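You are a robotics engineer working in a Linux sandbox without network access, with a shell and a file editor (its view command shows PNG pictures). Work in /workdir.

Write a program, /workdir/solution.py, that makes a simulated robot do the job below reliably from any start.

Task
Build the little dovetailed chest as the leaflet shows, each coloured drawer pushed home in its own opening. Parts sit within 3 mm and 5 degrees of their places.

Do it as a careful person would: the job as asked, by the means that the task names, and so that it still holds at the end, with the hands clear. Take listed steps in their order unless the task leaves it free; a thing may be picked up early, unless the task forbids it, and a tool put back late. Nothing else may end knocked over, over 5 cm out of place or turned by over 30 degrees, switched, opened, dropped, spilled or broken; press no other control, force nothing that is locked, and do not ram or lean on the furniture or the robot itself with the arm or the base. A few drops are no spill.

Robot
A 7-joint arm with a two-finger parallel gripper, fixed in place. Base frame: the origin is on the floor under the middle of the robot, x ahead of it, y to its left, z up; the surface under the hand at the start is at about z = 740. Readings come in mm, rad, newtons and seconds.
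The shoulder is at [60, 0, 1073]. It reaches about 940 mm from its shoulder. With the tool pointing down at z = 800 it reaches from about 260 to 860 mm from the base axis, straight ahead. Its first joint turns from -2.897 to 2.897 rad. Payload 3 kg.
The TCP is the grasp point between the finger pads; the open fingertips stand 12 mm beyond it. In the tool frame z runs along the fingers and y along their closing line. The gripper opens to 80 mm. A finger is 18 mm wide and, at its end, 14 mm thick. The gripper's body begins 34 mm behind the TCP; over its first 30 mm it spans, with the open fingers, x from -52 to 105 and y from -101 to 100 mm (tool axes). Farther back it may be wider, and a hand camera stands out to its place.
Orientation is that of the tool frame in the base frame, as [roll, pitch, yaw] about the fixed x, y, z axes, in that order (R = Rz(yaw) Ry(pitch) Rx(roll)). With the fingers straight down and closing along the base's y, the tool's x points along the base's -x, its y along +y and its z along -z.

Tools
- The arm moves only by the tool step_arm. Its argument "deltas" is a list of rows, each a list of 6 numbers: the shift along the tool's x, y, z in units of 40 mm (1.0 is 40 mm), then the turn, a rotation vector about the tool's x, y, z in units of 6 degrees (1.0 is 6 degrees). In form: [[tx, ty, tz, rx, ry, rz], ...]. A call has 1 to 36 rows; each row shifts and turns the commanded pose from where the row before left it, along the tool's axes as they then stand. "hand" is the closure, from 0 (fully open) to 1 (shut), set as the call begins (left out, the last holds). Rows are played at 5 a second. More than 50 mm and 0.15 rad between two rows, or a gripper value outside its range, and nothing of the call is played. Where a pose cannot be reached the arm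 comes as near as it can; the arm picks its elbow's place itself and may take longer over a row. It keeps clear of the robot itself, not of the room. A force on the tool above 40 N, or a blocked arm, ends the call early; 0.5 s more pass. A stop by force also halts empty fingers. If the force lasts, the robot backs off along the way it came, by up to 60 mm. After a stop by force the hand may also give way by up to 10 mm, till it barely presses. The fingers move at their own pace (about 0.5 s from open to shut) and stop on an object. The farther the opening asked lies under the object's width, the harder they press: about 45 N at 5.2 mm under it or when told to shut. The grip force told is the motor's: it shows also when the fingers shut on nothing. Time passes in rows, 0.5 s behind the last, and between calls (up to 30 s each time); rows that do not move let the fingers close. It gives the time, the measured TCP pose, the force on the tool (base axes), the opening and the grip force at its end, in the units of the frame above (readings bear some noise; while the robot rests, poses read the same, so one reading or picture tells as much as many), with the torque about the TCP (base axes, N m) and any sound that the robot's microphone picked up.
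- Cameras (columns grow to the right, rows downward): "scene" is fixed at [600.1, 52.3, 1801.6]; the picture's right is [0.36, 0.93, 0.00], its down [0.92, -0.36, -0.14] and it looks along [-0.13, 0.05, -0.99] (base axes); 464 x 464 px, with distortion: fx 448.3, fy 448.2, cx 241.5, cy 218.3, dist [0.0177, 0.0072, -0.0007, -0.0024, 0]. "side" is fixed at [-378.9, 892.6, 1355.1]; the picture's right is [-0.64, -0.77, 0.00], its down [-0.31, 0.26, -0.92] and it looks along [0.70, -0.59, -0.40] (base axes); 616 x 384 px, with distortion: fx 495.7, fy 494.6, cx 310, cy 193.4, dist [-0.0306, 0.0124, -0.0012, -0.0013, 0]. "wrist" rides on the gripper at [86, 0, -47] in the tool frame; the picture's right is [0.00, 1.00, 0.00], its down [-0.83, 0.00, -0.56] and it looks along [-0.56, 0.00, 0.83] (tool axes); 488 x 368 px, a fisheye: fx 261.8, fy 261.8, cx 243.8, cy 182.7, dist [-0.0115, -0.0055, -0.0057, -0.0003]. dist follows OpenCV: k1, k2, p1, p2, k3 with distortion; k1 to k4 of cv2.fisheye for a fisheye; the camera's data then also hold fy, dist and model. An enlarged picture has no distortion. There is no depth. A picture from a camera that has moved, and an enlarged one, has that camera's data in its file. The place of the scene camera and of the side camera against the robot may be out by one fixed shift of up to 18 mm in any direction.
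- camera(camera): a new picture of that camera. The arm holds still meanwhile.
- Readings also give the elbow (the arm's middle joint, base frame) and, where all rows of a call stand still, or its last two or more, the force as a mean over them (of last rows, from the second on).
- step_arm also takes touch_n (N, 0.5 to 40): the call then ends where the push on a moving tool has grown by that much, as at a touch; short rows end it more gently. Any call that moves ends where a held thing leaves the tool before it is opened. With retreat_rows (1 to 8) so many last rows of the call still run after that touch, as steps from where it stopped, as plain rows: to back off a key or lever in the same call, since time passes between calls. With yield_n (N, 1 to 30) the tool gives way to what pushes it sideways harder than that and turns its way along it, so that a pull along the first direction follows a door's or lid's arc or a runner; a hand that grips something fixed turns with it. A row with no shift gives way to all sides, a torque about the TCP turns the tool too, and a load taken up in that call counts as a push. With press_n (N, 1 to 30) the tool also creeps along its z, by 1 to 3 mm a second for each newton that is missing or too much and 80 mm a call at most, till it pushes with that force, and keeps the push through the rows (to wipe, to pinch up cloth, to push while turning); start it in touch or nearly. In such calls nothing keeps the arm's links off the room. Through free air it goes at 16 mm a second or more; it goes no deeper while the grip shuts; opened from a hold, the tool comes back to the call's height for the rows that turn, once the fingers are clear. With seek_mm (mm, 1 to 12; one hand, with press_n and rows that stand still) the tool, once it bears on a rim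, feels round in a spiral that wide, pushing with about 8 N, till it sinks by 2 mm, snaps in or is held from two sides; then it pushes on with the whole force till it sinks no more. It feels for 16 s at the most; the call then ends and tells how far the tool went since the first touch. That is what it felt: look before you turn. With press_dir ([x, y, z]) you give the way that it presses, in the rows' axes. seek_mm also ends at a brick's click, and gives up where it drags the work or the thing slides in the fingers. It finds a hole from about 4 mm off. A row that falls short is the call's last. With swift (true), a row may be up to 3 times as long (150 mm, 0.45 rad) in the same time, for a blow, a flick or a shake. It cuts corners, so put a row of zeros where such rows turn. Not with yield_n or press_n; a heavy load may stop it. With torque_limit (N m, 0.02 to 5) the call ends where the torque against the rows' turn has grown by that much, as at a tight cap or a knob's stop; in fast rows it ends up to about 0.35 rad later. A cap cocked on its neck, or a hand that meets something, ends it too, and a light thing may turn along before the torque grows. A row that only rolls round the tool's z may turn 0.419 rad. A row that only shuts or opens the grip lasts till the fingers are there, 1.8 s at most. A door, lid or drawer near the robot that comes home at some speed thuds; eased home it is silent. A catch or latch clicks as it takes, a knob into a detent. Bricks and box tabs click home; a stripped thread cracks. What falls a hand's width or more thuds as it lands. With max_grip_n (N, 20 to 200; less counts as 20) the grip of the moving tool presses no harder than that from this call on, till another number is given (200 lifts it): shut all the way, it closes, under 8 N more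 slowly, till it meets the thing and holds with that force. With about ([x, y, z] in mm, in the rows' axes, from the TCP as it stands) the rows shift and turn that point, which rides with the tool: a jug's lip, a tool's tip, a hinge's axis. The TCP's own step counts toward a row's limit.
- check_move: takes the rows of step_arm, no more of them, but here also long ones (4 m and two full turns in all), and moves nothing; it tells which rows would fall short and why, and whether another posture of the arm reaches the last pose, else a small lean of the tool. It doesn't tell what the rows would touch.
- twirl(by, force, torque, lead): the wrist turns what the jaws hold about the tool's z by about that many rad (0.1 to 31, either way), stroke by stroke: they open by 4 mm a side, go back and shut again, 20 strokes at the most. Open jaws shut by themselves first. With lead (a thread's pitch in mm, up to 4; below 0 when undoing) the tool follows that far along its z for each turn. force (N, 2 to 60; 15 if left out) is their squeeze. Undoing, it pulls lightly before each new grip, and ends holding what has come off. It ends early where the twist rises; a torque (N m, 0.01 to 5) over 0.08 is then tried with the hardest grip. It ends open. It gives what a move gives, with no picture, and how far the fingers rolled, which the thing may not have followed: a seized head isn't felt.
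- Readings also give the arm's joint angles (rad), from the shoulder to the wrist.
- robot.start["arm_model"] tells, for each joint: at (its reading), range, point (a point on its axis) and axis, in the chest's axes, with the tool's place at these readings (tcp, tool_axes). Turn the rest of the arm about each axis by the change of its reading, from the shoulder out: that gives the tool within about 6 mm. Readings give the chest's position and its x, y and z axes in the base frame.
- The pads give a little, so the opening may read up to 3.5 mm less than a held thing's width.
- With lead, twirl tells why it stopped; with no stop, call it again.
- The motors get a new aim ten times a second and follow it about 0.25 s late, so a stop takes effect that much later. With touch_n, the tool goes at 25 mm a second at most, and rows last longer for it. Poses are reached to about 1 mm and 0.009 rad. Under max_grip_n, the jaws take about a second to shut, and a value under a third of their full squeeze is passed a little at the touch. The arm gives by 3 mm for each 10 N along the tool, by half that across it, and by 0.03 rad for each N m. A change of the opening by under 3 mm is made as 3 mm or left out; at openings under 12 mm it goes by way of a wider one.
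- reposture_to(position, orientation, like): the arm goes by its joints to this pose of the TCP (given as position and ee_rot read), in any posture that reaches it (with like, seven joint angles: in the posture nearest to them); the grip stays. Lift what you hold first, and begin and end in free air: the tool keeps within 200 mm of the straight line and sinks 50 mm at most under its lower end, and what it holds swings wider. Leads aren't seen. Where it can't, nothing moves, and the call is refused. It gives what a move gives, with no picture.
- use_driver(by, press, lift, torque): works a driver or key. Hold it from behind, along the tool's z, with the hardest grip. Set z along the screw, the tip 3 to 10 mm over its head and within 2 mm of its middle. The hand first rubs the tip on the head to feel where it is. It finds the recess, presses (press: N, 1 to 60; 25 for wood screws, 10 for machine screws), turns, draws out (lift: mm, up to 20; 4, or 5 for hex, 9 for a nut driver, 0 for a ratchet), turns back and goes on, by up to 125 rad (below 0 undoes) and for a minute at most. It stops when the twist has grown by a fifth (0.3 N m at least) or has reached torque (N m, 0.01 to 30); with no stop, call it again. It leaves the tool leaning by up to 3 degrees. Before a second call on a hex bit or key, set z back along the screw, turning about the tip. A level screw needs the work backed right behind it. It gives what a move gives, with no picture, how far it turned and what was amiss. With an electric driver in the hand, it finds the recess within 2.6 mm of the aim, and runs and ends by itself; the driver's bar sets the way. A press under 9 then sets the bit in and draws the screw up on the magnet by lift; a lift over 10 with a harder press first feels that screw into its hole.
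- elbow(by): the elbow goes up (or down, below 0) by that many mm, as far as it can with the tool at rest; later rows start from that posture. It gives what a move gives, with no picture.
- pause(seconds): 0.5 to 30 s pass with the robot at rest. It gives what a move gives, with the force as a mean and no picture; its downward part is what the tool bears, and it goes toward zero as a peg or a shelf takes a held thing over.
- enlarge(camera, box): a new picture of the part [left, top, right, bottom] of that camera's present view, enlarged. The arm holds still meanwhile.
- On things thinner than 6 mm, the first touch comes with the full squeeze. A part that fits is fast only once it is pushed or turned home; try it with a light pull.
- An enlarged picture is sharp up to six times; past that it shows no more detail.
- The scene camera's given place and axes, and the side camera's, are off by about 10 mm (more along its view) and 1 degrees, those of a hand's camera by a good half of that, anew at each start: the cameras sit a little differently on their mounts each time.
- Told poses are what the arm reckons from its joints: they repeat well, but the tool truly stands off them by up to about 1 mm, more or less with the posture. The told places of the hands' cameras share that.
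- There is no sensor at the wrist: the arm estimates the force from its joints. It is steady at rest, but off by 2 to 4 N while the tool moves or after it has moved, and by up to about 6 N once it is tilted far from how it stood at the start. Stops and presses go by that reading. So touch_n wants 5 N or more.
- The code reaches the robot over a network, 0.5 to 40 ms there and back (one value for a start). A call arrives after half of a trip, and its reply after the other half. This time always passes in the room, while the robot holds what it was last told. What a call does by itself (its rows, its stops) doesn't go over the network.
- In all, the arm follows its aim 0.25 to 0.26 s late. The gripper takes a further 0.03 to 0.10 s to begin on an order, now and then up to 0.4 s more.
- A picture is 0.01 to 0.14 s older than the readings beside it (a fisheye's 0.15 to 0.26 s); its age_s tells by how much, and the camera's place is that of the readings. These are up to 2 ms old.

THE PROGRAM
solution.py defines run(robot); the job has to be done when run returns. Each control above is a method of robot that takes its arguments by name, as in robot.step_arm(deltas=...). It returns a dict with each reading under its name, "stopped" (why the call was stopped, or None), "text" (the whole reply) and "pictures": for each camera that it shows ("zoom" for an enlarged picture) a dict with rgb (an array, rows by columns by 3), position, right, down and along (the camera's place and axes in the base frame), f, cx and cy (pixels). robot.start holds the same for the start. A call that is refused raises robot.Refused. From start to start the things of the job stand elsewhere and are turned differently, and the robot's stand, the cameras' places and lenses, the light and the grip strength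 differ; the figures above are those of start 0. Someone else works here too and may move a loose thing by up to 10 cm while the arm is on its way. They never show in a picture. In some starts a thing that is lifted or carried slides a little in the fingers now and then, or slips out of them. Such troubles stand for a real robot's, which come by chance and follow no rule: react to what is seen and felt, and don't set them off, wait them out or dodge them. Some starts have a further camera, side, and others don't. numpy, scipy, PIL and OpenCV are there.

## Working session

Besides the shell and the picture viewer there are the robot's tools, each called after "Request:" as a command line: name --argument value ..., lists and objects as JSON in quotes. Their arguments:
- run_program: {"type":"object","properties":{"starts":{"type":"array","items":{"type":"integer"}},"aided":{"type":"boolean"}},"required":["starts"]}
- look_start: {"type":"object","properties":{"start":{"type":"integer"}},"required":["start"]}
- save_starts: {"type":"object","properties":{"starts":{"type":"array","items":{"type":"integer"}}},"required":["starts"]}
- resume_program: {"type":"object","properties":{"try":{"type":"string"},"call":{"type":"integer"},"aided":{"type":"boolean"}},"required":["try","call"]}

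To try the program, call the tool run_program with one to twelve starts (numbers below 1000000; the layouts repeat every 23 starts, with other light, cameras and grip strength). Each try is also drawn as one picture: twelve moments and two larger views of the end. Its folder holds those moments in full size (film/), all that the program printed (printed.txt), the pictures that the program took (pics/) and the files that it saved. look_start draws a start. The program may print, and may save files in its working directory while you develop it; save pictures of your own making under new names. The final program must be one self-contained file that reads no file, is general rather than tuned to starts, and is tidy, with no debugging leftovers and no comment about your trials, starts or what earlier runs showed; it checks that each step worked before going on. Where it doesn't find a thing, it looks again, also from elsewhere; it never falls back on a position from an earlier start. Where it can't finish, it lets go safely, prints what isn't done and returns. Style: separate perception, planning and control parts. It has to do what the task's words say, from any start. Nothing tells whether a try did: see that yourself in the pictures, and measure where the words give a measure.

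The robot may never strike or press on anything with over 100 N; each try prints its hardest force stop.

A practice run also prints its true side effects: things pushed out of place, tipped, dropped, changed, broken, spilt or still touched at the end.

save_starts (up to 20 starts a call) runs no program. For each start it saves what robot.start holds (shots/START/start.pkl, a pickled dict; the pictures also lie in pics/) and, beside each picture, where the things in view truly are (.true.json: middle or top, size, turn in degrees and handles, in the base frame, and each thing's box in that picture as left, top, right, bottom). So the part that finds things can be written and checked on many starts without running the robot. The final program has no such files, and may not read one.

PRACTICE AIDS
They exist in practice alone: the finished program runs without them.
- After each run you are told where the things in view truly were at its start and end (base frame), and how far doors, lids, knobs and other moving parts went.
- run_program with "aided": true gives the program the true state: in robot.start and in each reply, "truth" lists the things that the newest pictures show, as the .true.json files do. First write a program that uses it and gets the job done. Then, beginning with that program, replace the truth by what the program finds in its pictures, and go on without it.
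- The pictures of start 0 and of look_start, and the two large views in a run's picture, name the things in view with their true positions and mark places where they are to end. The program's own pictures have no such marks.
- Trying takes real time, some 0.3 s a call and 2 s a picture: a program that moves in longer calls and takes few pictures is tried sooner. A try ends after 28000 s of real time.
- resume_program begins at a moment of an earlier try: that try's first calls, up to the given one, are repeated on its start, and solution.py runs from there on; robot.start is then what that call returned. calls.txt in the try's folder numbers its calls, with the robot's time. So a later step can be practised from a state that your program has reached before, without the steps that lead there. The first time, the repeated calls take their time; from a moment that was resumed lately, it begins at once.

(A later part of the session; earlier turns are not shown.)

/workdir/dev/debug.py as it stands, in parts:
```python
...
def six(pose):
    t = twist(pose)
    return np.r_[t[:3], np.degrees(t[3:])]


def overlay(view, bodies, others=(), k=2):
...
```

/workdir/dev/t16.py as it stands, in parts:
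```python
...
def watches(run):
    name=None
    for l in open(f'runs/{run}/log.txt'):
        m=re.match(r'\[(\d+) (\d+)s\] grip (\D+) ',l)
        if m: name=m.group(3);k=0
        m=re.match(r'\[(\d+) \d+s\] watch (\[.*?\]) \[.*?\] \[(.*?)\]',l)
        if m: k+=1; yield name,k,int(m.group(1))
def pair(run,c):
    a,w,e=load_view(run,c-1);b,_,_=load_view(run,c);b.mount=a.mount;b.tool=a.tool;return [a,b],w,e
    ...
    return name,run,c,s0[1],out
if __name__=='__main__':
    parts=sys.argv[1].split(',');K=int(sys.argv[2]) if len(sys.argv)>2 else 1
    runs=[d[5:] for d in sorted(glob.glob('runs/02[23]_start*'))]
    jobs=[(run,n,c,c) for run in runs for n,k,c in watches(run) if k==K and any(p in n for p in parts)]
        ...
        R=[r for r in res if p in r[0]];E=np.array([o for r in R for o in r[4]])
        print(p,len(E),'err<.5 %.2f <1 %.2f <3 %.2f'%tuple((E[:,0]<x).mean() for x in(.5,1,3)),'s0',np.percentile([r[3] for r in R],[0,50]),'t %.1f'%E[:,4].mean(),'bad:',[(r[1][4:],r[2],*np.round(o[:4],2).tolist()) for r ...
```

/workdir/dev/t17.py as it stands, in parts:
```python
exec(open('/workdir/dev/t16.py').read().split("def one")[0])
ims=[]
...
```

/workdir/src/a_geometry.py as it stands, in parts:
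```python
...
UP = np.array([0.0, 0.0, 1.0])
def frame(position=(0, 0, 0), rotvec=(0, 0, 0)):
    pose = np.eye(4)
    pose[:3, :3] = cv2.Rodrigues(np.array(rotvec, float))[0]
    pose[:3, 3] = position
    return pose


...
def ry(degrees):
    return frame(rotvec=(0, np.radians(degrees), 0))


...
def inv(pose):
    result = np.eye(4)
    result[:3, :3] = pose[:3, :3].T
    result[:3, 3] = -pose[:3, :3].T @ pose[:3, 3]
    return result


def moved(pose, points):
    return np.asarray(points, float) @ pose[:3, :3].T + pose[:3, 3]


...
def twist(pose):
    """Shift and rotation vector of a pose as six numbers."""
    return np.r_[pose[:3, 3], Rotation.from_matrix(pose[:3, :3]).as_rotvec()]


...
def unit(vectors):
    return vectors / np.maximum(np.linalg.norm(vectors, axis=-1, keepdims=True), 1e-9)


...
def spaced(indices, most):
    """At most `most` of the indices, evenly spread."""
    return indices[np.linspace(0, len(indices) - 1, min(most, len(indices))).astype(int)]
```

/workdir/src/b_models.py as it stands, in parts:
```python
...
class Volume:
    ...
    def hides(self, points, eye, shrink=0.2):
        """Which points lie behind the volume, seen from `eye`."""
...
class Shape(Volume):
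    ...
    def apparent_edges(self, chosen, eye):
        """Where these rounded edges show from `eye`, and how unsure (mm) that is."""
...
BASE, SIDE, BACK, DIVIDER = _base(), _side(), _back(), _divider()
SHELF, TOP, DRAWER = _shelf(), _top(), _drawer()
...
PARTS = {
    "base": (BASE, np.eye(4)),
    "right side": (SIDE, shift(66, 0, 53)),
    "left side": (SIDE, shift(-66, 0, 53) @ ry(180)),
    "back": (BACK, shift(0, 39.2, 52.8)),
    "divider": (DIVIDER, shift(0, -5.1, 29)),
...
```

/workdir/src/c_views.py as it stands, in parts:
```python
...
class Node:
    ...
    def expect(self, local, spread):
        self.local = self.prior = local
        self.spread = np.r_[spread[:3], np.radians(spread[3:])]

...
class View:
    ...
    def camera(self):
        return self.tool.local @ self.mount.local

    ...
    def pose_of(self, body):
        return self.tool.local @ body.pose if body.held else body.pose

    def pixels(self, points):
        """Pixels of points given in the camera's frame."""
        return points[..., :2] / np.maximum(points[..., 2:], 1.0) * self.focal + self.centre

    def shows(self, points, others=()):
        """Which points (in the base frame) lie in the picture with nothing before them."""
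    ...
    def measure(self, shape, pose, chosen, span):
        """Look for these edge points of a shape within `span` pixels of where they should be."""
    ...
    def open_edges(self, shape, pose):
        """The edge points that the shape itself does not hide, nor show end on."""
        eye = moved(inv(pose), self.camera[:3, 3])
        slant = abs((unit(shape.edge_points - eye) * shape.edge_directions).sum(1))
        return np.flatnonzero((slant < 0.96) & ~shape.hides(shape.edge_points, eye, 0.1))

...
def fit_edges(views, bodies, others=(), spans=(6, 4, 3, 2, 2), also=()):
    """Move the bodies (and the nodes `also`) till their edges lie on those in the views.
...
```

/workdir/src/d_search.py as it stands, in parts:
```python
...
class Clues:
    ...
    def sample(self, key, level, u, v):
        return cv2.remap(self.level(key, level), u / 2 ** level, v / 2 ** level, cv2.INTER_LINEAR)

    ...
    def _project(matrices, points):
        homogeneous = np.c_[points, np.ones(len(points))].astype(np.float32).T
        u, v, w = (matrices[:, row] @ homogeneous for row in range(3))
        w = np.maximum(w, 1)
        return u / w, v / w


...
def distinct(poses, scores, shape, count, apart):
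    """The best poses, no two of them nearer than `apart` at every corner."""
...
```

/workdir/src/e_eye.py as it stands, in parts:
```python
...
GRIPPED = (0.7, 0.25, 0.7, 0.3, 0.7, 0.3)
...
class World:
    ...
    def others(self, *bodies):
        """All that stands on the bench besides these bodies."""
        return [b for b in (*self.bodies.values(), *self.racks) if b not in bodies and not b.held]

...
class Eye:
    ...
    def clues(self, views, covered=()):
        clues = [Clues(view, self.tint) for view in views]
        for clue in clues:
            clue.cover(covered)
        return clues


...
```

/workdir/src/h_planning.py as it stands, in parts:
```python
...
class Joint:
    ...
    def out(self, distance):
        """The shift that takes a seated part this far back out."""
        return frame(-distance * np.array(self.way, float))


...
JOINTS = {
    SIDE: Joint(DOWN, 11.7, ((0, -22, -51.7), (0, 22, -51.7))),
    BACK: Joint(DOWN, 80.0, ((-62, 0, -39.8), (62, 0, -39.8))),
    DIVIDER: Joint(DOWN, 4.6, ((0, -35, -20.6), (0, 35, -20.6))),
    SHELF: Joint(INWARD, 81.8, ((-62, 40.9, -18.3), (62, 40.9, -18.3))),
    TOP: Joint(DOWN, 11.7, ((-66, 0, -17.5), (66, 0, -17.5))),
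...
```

View /workdir/v/a.png

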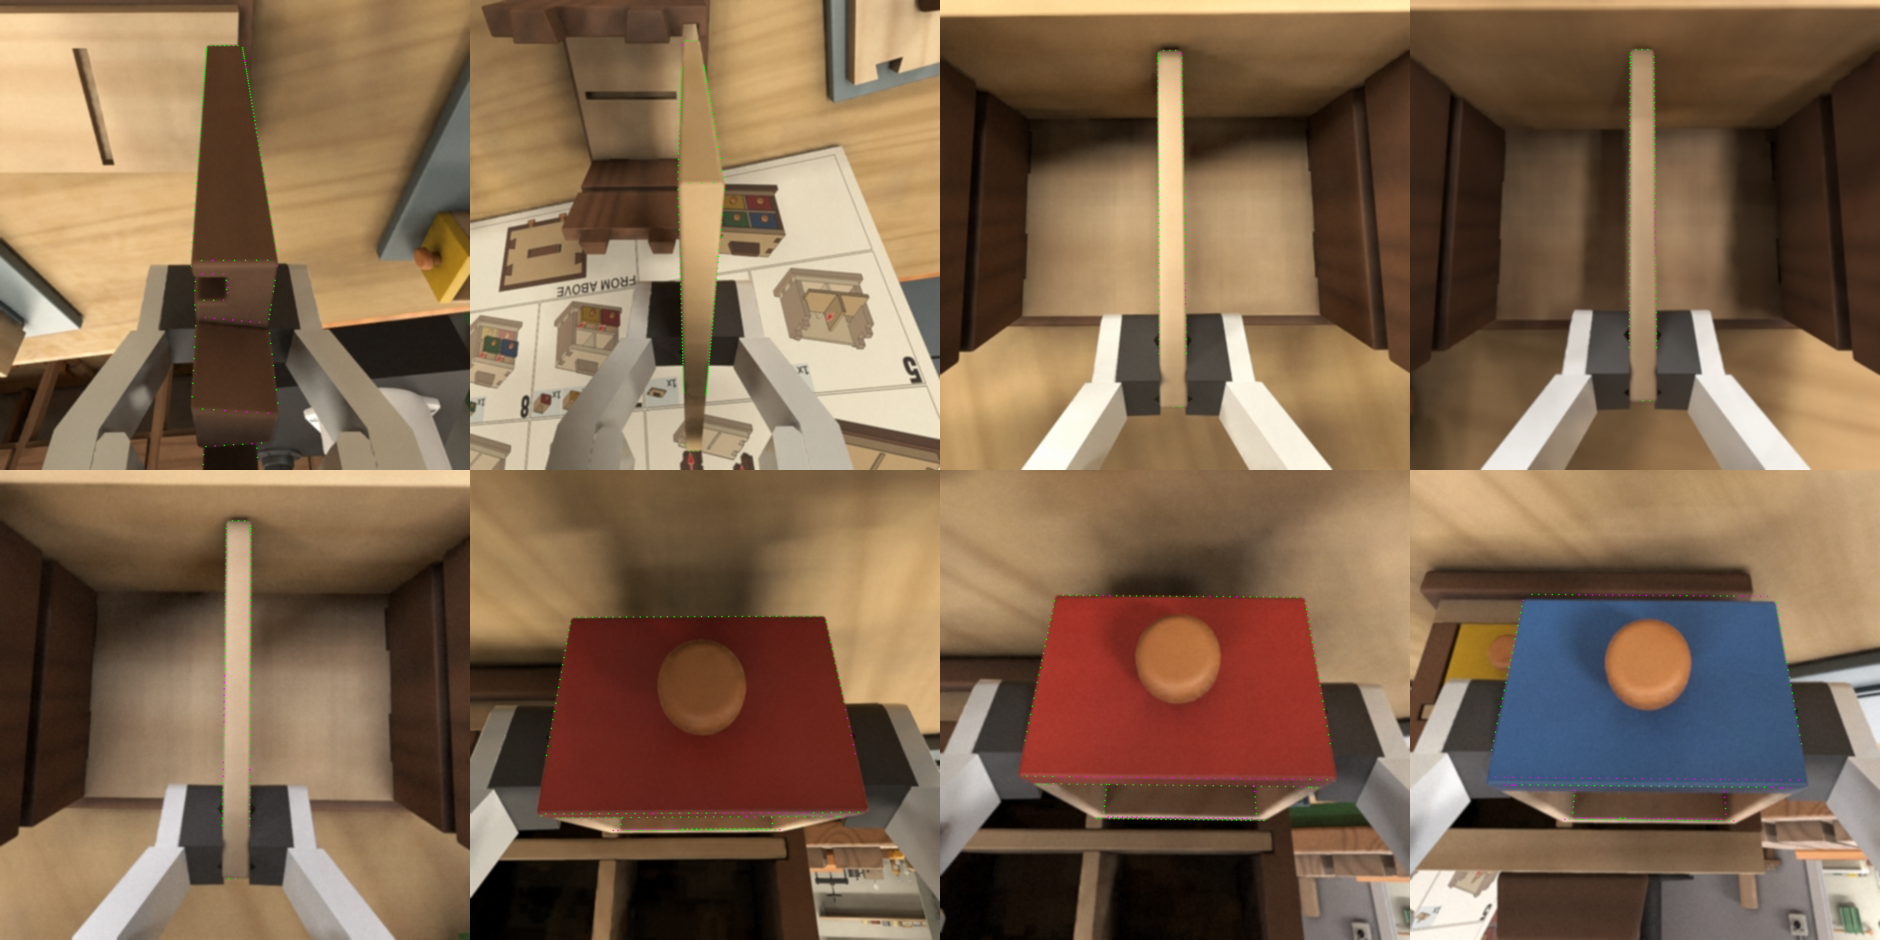

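```bash
cd /workdir; cat > dev/t18.py <<'E'
exec(open('/workdir/dev/t16.py').read().split("def one")[0])
import os
P=dict(tol=1.0,c=0.35,top=8,margin=0.5,cell=4.0,pd=0.03,pa=0.03)
P.update(eval(os.environ.get('P','{}')))

def line_evidence(body, views, others):
    total=0.0
    for view in views:
        pose,shape=view.pose_of(body),body.shape
        chosen=view.open_edges(shape,pose)
        chosen=chosen[view.shows(moved(pose,shape.edge_points[chosen]),[o for o in others if o is not body])]
        if len(chosen):
            e=view.measure(shape,pose,chosen,4)
            close=np.exp(-(e.offsets/np.hypot(1.0,1.5*e.unsure))**2)
            _,line,count=np.unique(shape.edge_line[chosen],return_inverse=True,return_counts=True)
            w=e.lit*shape.edge_weight[chosen]/np.maximum(count[line],4)*(np.maximum(count[line],4)/4)**P.get('pw',0.25)
            total+=(w*(np.sqrt(e.strength)*close-P['c'])).sum()
    return total/len(views)

def slides(load, clue):
    view,shape=clue.view,load.shape
    down=-UP@view.tool.local[:3,:3]*[1,0,1];down=unit(down);across=np.cross(down,[0,1,0])
    fine=np.array([frame(d*down+s*across)@ry(a) for d in (-1,0,1) for s in (-2,-1,0,1,2) for a in (-1,0,1)])
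    poses,scores=[],[]
    for d,a in itertools.product(np.arange(0,25,3.),np.arange(-27,28,3.)):
        grips=frame(d*down)@fine@ry(a)@load.parent.local
        pose=view.tool.local@grips[len(fine)//2]@load.local
        eye=moved(inv(pose),view.camera[:3,3])
        ch=shape.sparse
        slant=abs((unit(shape.edge_points[ch]-eye)*shape.edge_directions[ch]).sum(1))
        ch=ch[(slant<.96)&~shape.hides(shape.edge_points[ch],eye,.1)]
        marks=shape.apparent_edges(ch,eye)[0]
        lens=np.array([[view.focal,0,view.centre[0]],[0,view.focal,view.centre[1]],[0,0,1]])
        M=(lens@(inv(view.mount.local)@grips@load.local)[:,:3]).astype(np.float32)
        u,v=clue._project(M,marks);du,dv=np.subtract(clue._project(M,marks+shape.edge_directions[ch]),(u,v))
        f=clue.sample('edges',P.get('lev',2),u,v)
        m=(f[...,0]*(dv*dv-du*du)-2*f[...,1]*du*dv)/(du*du+dv*dv+1e-6)
        poses.append(grips);scores.append(((m-P['c']*f[...,2])*shape.edge_weight[ch]).sum(1))
    poses,scores=np.concatenate(poses),np.concatenate(scores)
    return [p@inv(load.local) for p in distinct(poses@load.local,scores,shape,P['top'],2.0)[0]]
for sh in (SIDE,BACK,DIVIDER,SHELF,TOP,DRAWER):
    sh.sparse=np.concatenate([spaced(np.flatnonzero(sh.edge_line==l),6) for l in np.unique(sh.edge_line)])

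def follow_load(views,eye,world):
    load=world.load;others=world.others();node=load.parent;start=node.local
    def attempt(g,spread):
        node.expect(g,spread);load.local=load.prior;fit_edges(views,[load],others)
        s=twist(inv(start)@node.local)
        return line_evidence(load,views,others)-P['pd']*np.linalg.norm(s[:3])-P['pa']*np.degrees(abs(s[4])),node.local
    stay=attempt(start,GRIPPED);node.local=start
    res=[attempt(g,(2,.25,2,.3,2,.3)) for g in slides(load,eye.clues(views[-1:])[0])]
    best=max(res,key=lambda r:r[0])
    lead=best[0]-stay[0]
    node.expect(best[1] if lead>P['margin'] else stay[1],GRIPPED)
    return lead,stay[0]
def one(job):
    run,name,c,seed=job
    vs,w,e=pair(run,c);L=w.load;tips=moved(inv(PARTS[name][1]),PARTS[name][1][:3,3]+JOINTS[L.shape].tips)
    L0,G0=L.local,L.parent.local
    fit_edges(vs,w.chest,[L]);fit_edges(vs,[L],w.others());nom=moved(L.pose,tips);L.parent.local=G0
    lead0,s0=follow_load(vs,e,w);ref=moved(L.pose,tips);out=[]
    r=np.random.default_rng(seed)
    for k in range(3):
        down=-UP@vs[0].tool.local[:3,:3];down[1]=0
        d,a=[(r.uniform(2,20),r.normal()*1),(r.uniform(0,4),r.uniform(-14,14)),(r.uniform(0,12),r.uniform(-6,6))][k]
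        L.local=L.prior=inv(frame(d*down+[r.normal()*.5,0,0])@ry(a))@L0;L.parent.local=G0
        t=time.time();lead,_=follow_load(vs,e,w)
        out.append((abs(moved(L.pose,tips)-ref).max(),lead,d,a,time.time()-t))
    return name,run,c,lead0,out,abs(nom-ref).max()
if __name__=='__main__':
    parts=sys.argv[1].split(',');K=int(sys.argv[2]) if len(sys.argv)>2 else 1
    runs=[d[5:] for d in sorted(glob.glob('runs/02[23]_start*'))]
    jobs=[(run,n,c,c) for run in runs for n,k,c in watches(run) if k==K and any(p in n for p in parts) and (run,n)!=('023_start8','shelf')]
    res=mp.Pool(2).map(one,jobs,1)
    for p in parts:
        R=[r for r in res if p in r[0]];E=np.array([o for r in R for o in r[4]])
        print(p,len(E),'err<.5 %.2f <1 %.2f <3 %.2f'%tuple((E[:,0]<x).mean() for x in(.5,1,3)),'lead0',np.sort([r[3] for r in R])[-4:],'switch',[(r[1][4:],round(r[5],1)) for r in R if r[5]>.5],'leads',np.percentile(E[:,1],[5,25,50]),'t %.1f'%E[:,4].mean())
E
export OMP_NUM_THREADS=1; time python3 dev/t18.py side,back,divider,shelf,top,red,blue | sed 's/np.float64//g'
```

```text
side 93 err<.5 0.94 <1 0.97 <3 0.98 lead0 [0.28 0.3  0.32 0.48] switch [] leads [3.93 6.2  7.98] t 0.4
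back 39 err<.5 0.59 <1 0.64 <3 0.82 lead0 [0.06 0.2  0.24 0.54] switch [('start10', (0.8))] leads [1.   1.65 2.65] t 0.4
divider 39 err<.5 0.23 <1 0.33 <3 0.79 lead0 [0.1  0.38 0.39 0.55] switch [('start10', (0.8))] leads [-0.57  1.18  2.15] t 0.3
shelf 36 err<.5 1.00 <1 1.00 <3 1.00 lead0 [0.03 0.06 0.11 0.3 ] switch [] leads [6.77 8.16 9.55] t 0.5
top 39 err<.5 1.00 <1 1.00 <3 1.00 lead0 [ 0.05  0.06  0.12 10.33] switch [('start10', (0.7))] leads [13.54 16.74 17.97] t 0.5
red 39 err<.5 0.64 <1 0.87 <3 0.92 lead0 [0.98 2.12 2.82 3.56] switch [('start12', (1.0)), ('start16', (1.0)), ('start5', (4.1)), ('start7', (2.4)), ('start9', (1.2))] leads [2.19 4.12 5.52] t 0.4
blue 36 err<.5 0.83 <1 0.97 <3 1.00 lead0 [1.11 1.68 2.17 2.56] switch [('start3', (2.6)), ('start12', (0.9)), ('start16', (2.6)), ('start7', (1.5)), ('start9', (1.1))] leads [4.22 5.58 6.32] t 0.4
real	1m33.212s
user	3m4.431s
sys	0m0.228s
```

```bash
cd /workdir; cat > dev/t19.py <<'E'
exec(open('/workdir/dev/t18.py').read().split("def one(job):\n    run,name,c,seed=job\n    vs,w,e=pair(run,c);L")[0])
ims=[]
for run,part in [('023_start5','red'),('023_start7','red'),('022_start3','blue'),('023_start16','blue'),('023_start9','red')]:
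    row=[]
    for n,k,c in watches(run):
        if n==part and k<6:
            vs,w,e=pair(run,c);L=w.load;G0=L.parent.local;fit_edges(vs,w.chest,[L]);fit_edges(vs,[L],w.others());a=overlay(vs[1],[L],w.chest,k=3);nom=six(L.parent.local);L.parent.local=G0
            lead,_=follow_load(vs,e,w);print(run,part,k,nom[[0,2,4]],six(L.parent.local)[[0,2,4]],'%.1f'%lead)
            if k==1:
                b=overlay(vs[1],[L],w.chest,k=3);px=vs[1].pixels(moved(inv(vs[1].camera)@vs[1].pose_of(L),[(20,0,18)]))[0]*3
                ims.append(np.vstack([cv2.getRectSubPix(i,(380,230),(float(px[0]),float(px[1]))) for i in (a,b)]))
cv2.imwrite('v/a.png',np.hstack(ims))
E
python3 dev/t19.py
```

```text
023_start5 red 1 [-0.89 -0.12  0.52] [-0.2  -0.66 -2.35] 1.0
023_start5 red 2 [-0.92 -0.13  0.56] [-0.73 -0.27 -0.81] 0.6
023_start5 red 3 [-0.79 -0.2   0.  ] [-0.9  -0.15  0.05] 0.2
023_start5 red 4 [-0.69 -0.28 -0.05] [-2.8   1.29  7.48] 0.7
023_start7 red 1 [-0.55 -0.12 -0.  ] [-0.06 -0.76 -1.35] 2.1
023_start7 red 2 [-0.29 -0.56 -0.15] [-0.31 -0.57 -0.13] -0.0
023_start7 red 3 [-0.25 -0.58 -0.38] [-0.25 -0.59 -0.38] 0.2
023_start7 red 4 [-0.17 -0.63 -0.33] [-0.18 -0.63 -0.27] 0.0
022_start3 blue 1 [ 0.56 -0.16 -0.39] [ 0.16 -1.08 -1.78] 2.2
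022_start3 blue 2 [ 0.15 -0.18 -0.22] [-0.05 -1.01 -0.83] 2.1
022_start3 blue 3 [ 0.33 -0.2  -0.34] [-0.28 -0.78  0.28] 2.1
022_start3 blue 4 [-0.13 -0.89 -0.45] [-0.59 -0.56  1.37] 1.1
022_start3 blue 5 [-0.16 -0.84 -0.14] [-1.67  0.24  6.09] 1.2
023_start16 blue 1 [-0.66  0.06 -0.09] [-0.8  -0.86 -1.45] 1.7
023_start16 blue 2 [-1.19 -0.49  0.52] [-1.28 -0.46  0.54] 0.4
023_start16 blue 3 [-1.19 -0.51  0.29] [-1.27 -0.48  0.32] 0.4
023_start16 blue 4 [-1.16 -0.52  0.08] [-2.42  0.28  5.02] 1.2
023_start16 blue 5 [-0.94 -0.66 -0.25] [-2.44  0.32  5.03] 1.6
023_start9 red 1 [-0.38 -0.12 -0.26] [-0.13 -0.62 -0.66] 3.6
023_start9 red 2 [-0.04 -0.75 -0.7 ] [-0.03 -0.75 -0.72] 0.2
023_start9 red 3 [-0.09 -0.69 -0.7 ] [-0.06 -0.71 -0.71] 0.2
023_start9 red 4 [-0.14 -0.68 -0.71] [-0.12 -0.69 -0.72] -0.0
023_start9 red 5 [-0.19 -0.71 -0.72] [-0.19 -0.69 -0.74] -0.0
```

View /workdir/v/a.png

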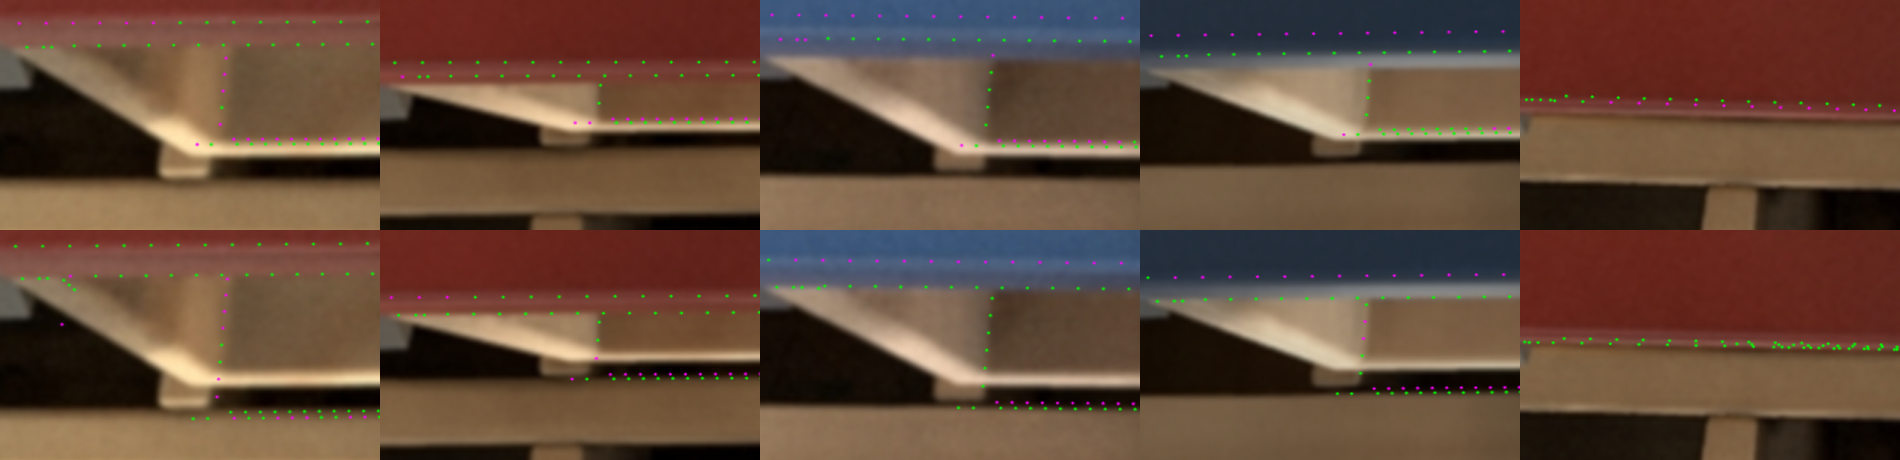

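```bash
cd /workdir; sed -i 's/(slant < 0.96)/(slant < 0.985)/' src/c_views.py; sed -i 's/slant<.96/slant<.985/; s/fit_edges(views,\[load\],others)$/fit_edges(views,[load],others,P.get("spans",(6,4,3,2,2)))/; s/stay=attempt(start,GRIPPED);node.local=start/stay=attempt(start,GRIPPED);stay=max(stay,attempt(stay[1],GRIPPED),*[attempt(start@shift(0,0,z),GRIPPED) for z in (-.7,.7)],key=lambda r:r[0]);node.local=start/' dev/t18.py; export OMP_NUM_THREADS=1; for p in "dict(margin=1.0)" "dict(margin=1.0,lev=1,top=14)"; do P=$p python3 dev/t18.py back,divider,red,blue | sed 's/np.float64//g'; done
```

```text
back 39 err<.5 0.79 <1 0.82 <3 0.97 lead0 [-0.    0.    0.15  0.36] switch [('start10', (0.5)), ('start12', (1.0)), ('start8', (0.5))] leads [0.08 2.22 2.77] t 0.5
divider 39 err<.5 0.13 <1 0.21 <3 0.69 lead0 [-0.02 -0.02 -0.    0.1 ] switch [('start10', (0.8))] leads [-0.47  0.67  1.38] t 0.4
red 39 err<.5 0.82 <1 0.85 <3 0.85 lead0 [0.02 0.02 0.43 2.34] switch [('start16', (0.9)), ('start7', (0.5)), ('start9', (1.3))] leads [0.79 4.91 6.98] t 0.5
blue 36 err<.5 0.67 <1 0.89 <3 0.89 lead0 [0.07 0.2  0.47 0.89] switch [('start3', (0.8)), ('start16', (0.7)), ('start7', (0.6))] leads [4.57 7.69 8.39] t 0.5
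back 39 err<.5 0.79 <1 0.87 <3 0.97 lead0 [0.   0.02 0.03 0.42] switch [('start10', (0.5)), ('start12', (1.0)), ('start8', (0.5))] leads [0.1  2.22 2.77] t 0.7
divider 39 err<.5 0.05 <1 0.21 <3 0.62 lead0 [-0.01 -0.    0.11  0.14] switch [('start10', (0.8))] leads [-0.19  0.72  1.47] t 0.5
red 39 err<.5 0.85 <1 0.85 <3 0.85 lead0 [0.02 0.02 0.43 2.34] switch [('start16', (0.9)), ('start7', (0.5)), ('start9', (1.3))] leads [0.75 4.98 7.54] t 0.8
blue 36 err<.5 0.67 <1 0.81 <3 0.81 lead0 [0.14 0.2  0.47 0.89] switch [('start3', (0.8)), ('start16', (0.7)), ('start7', (0.6))] leads [5.19 7.91 8.64] t 0.8
```

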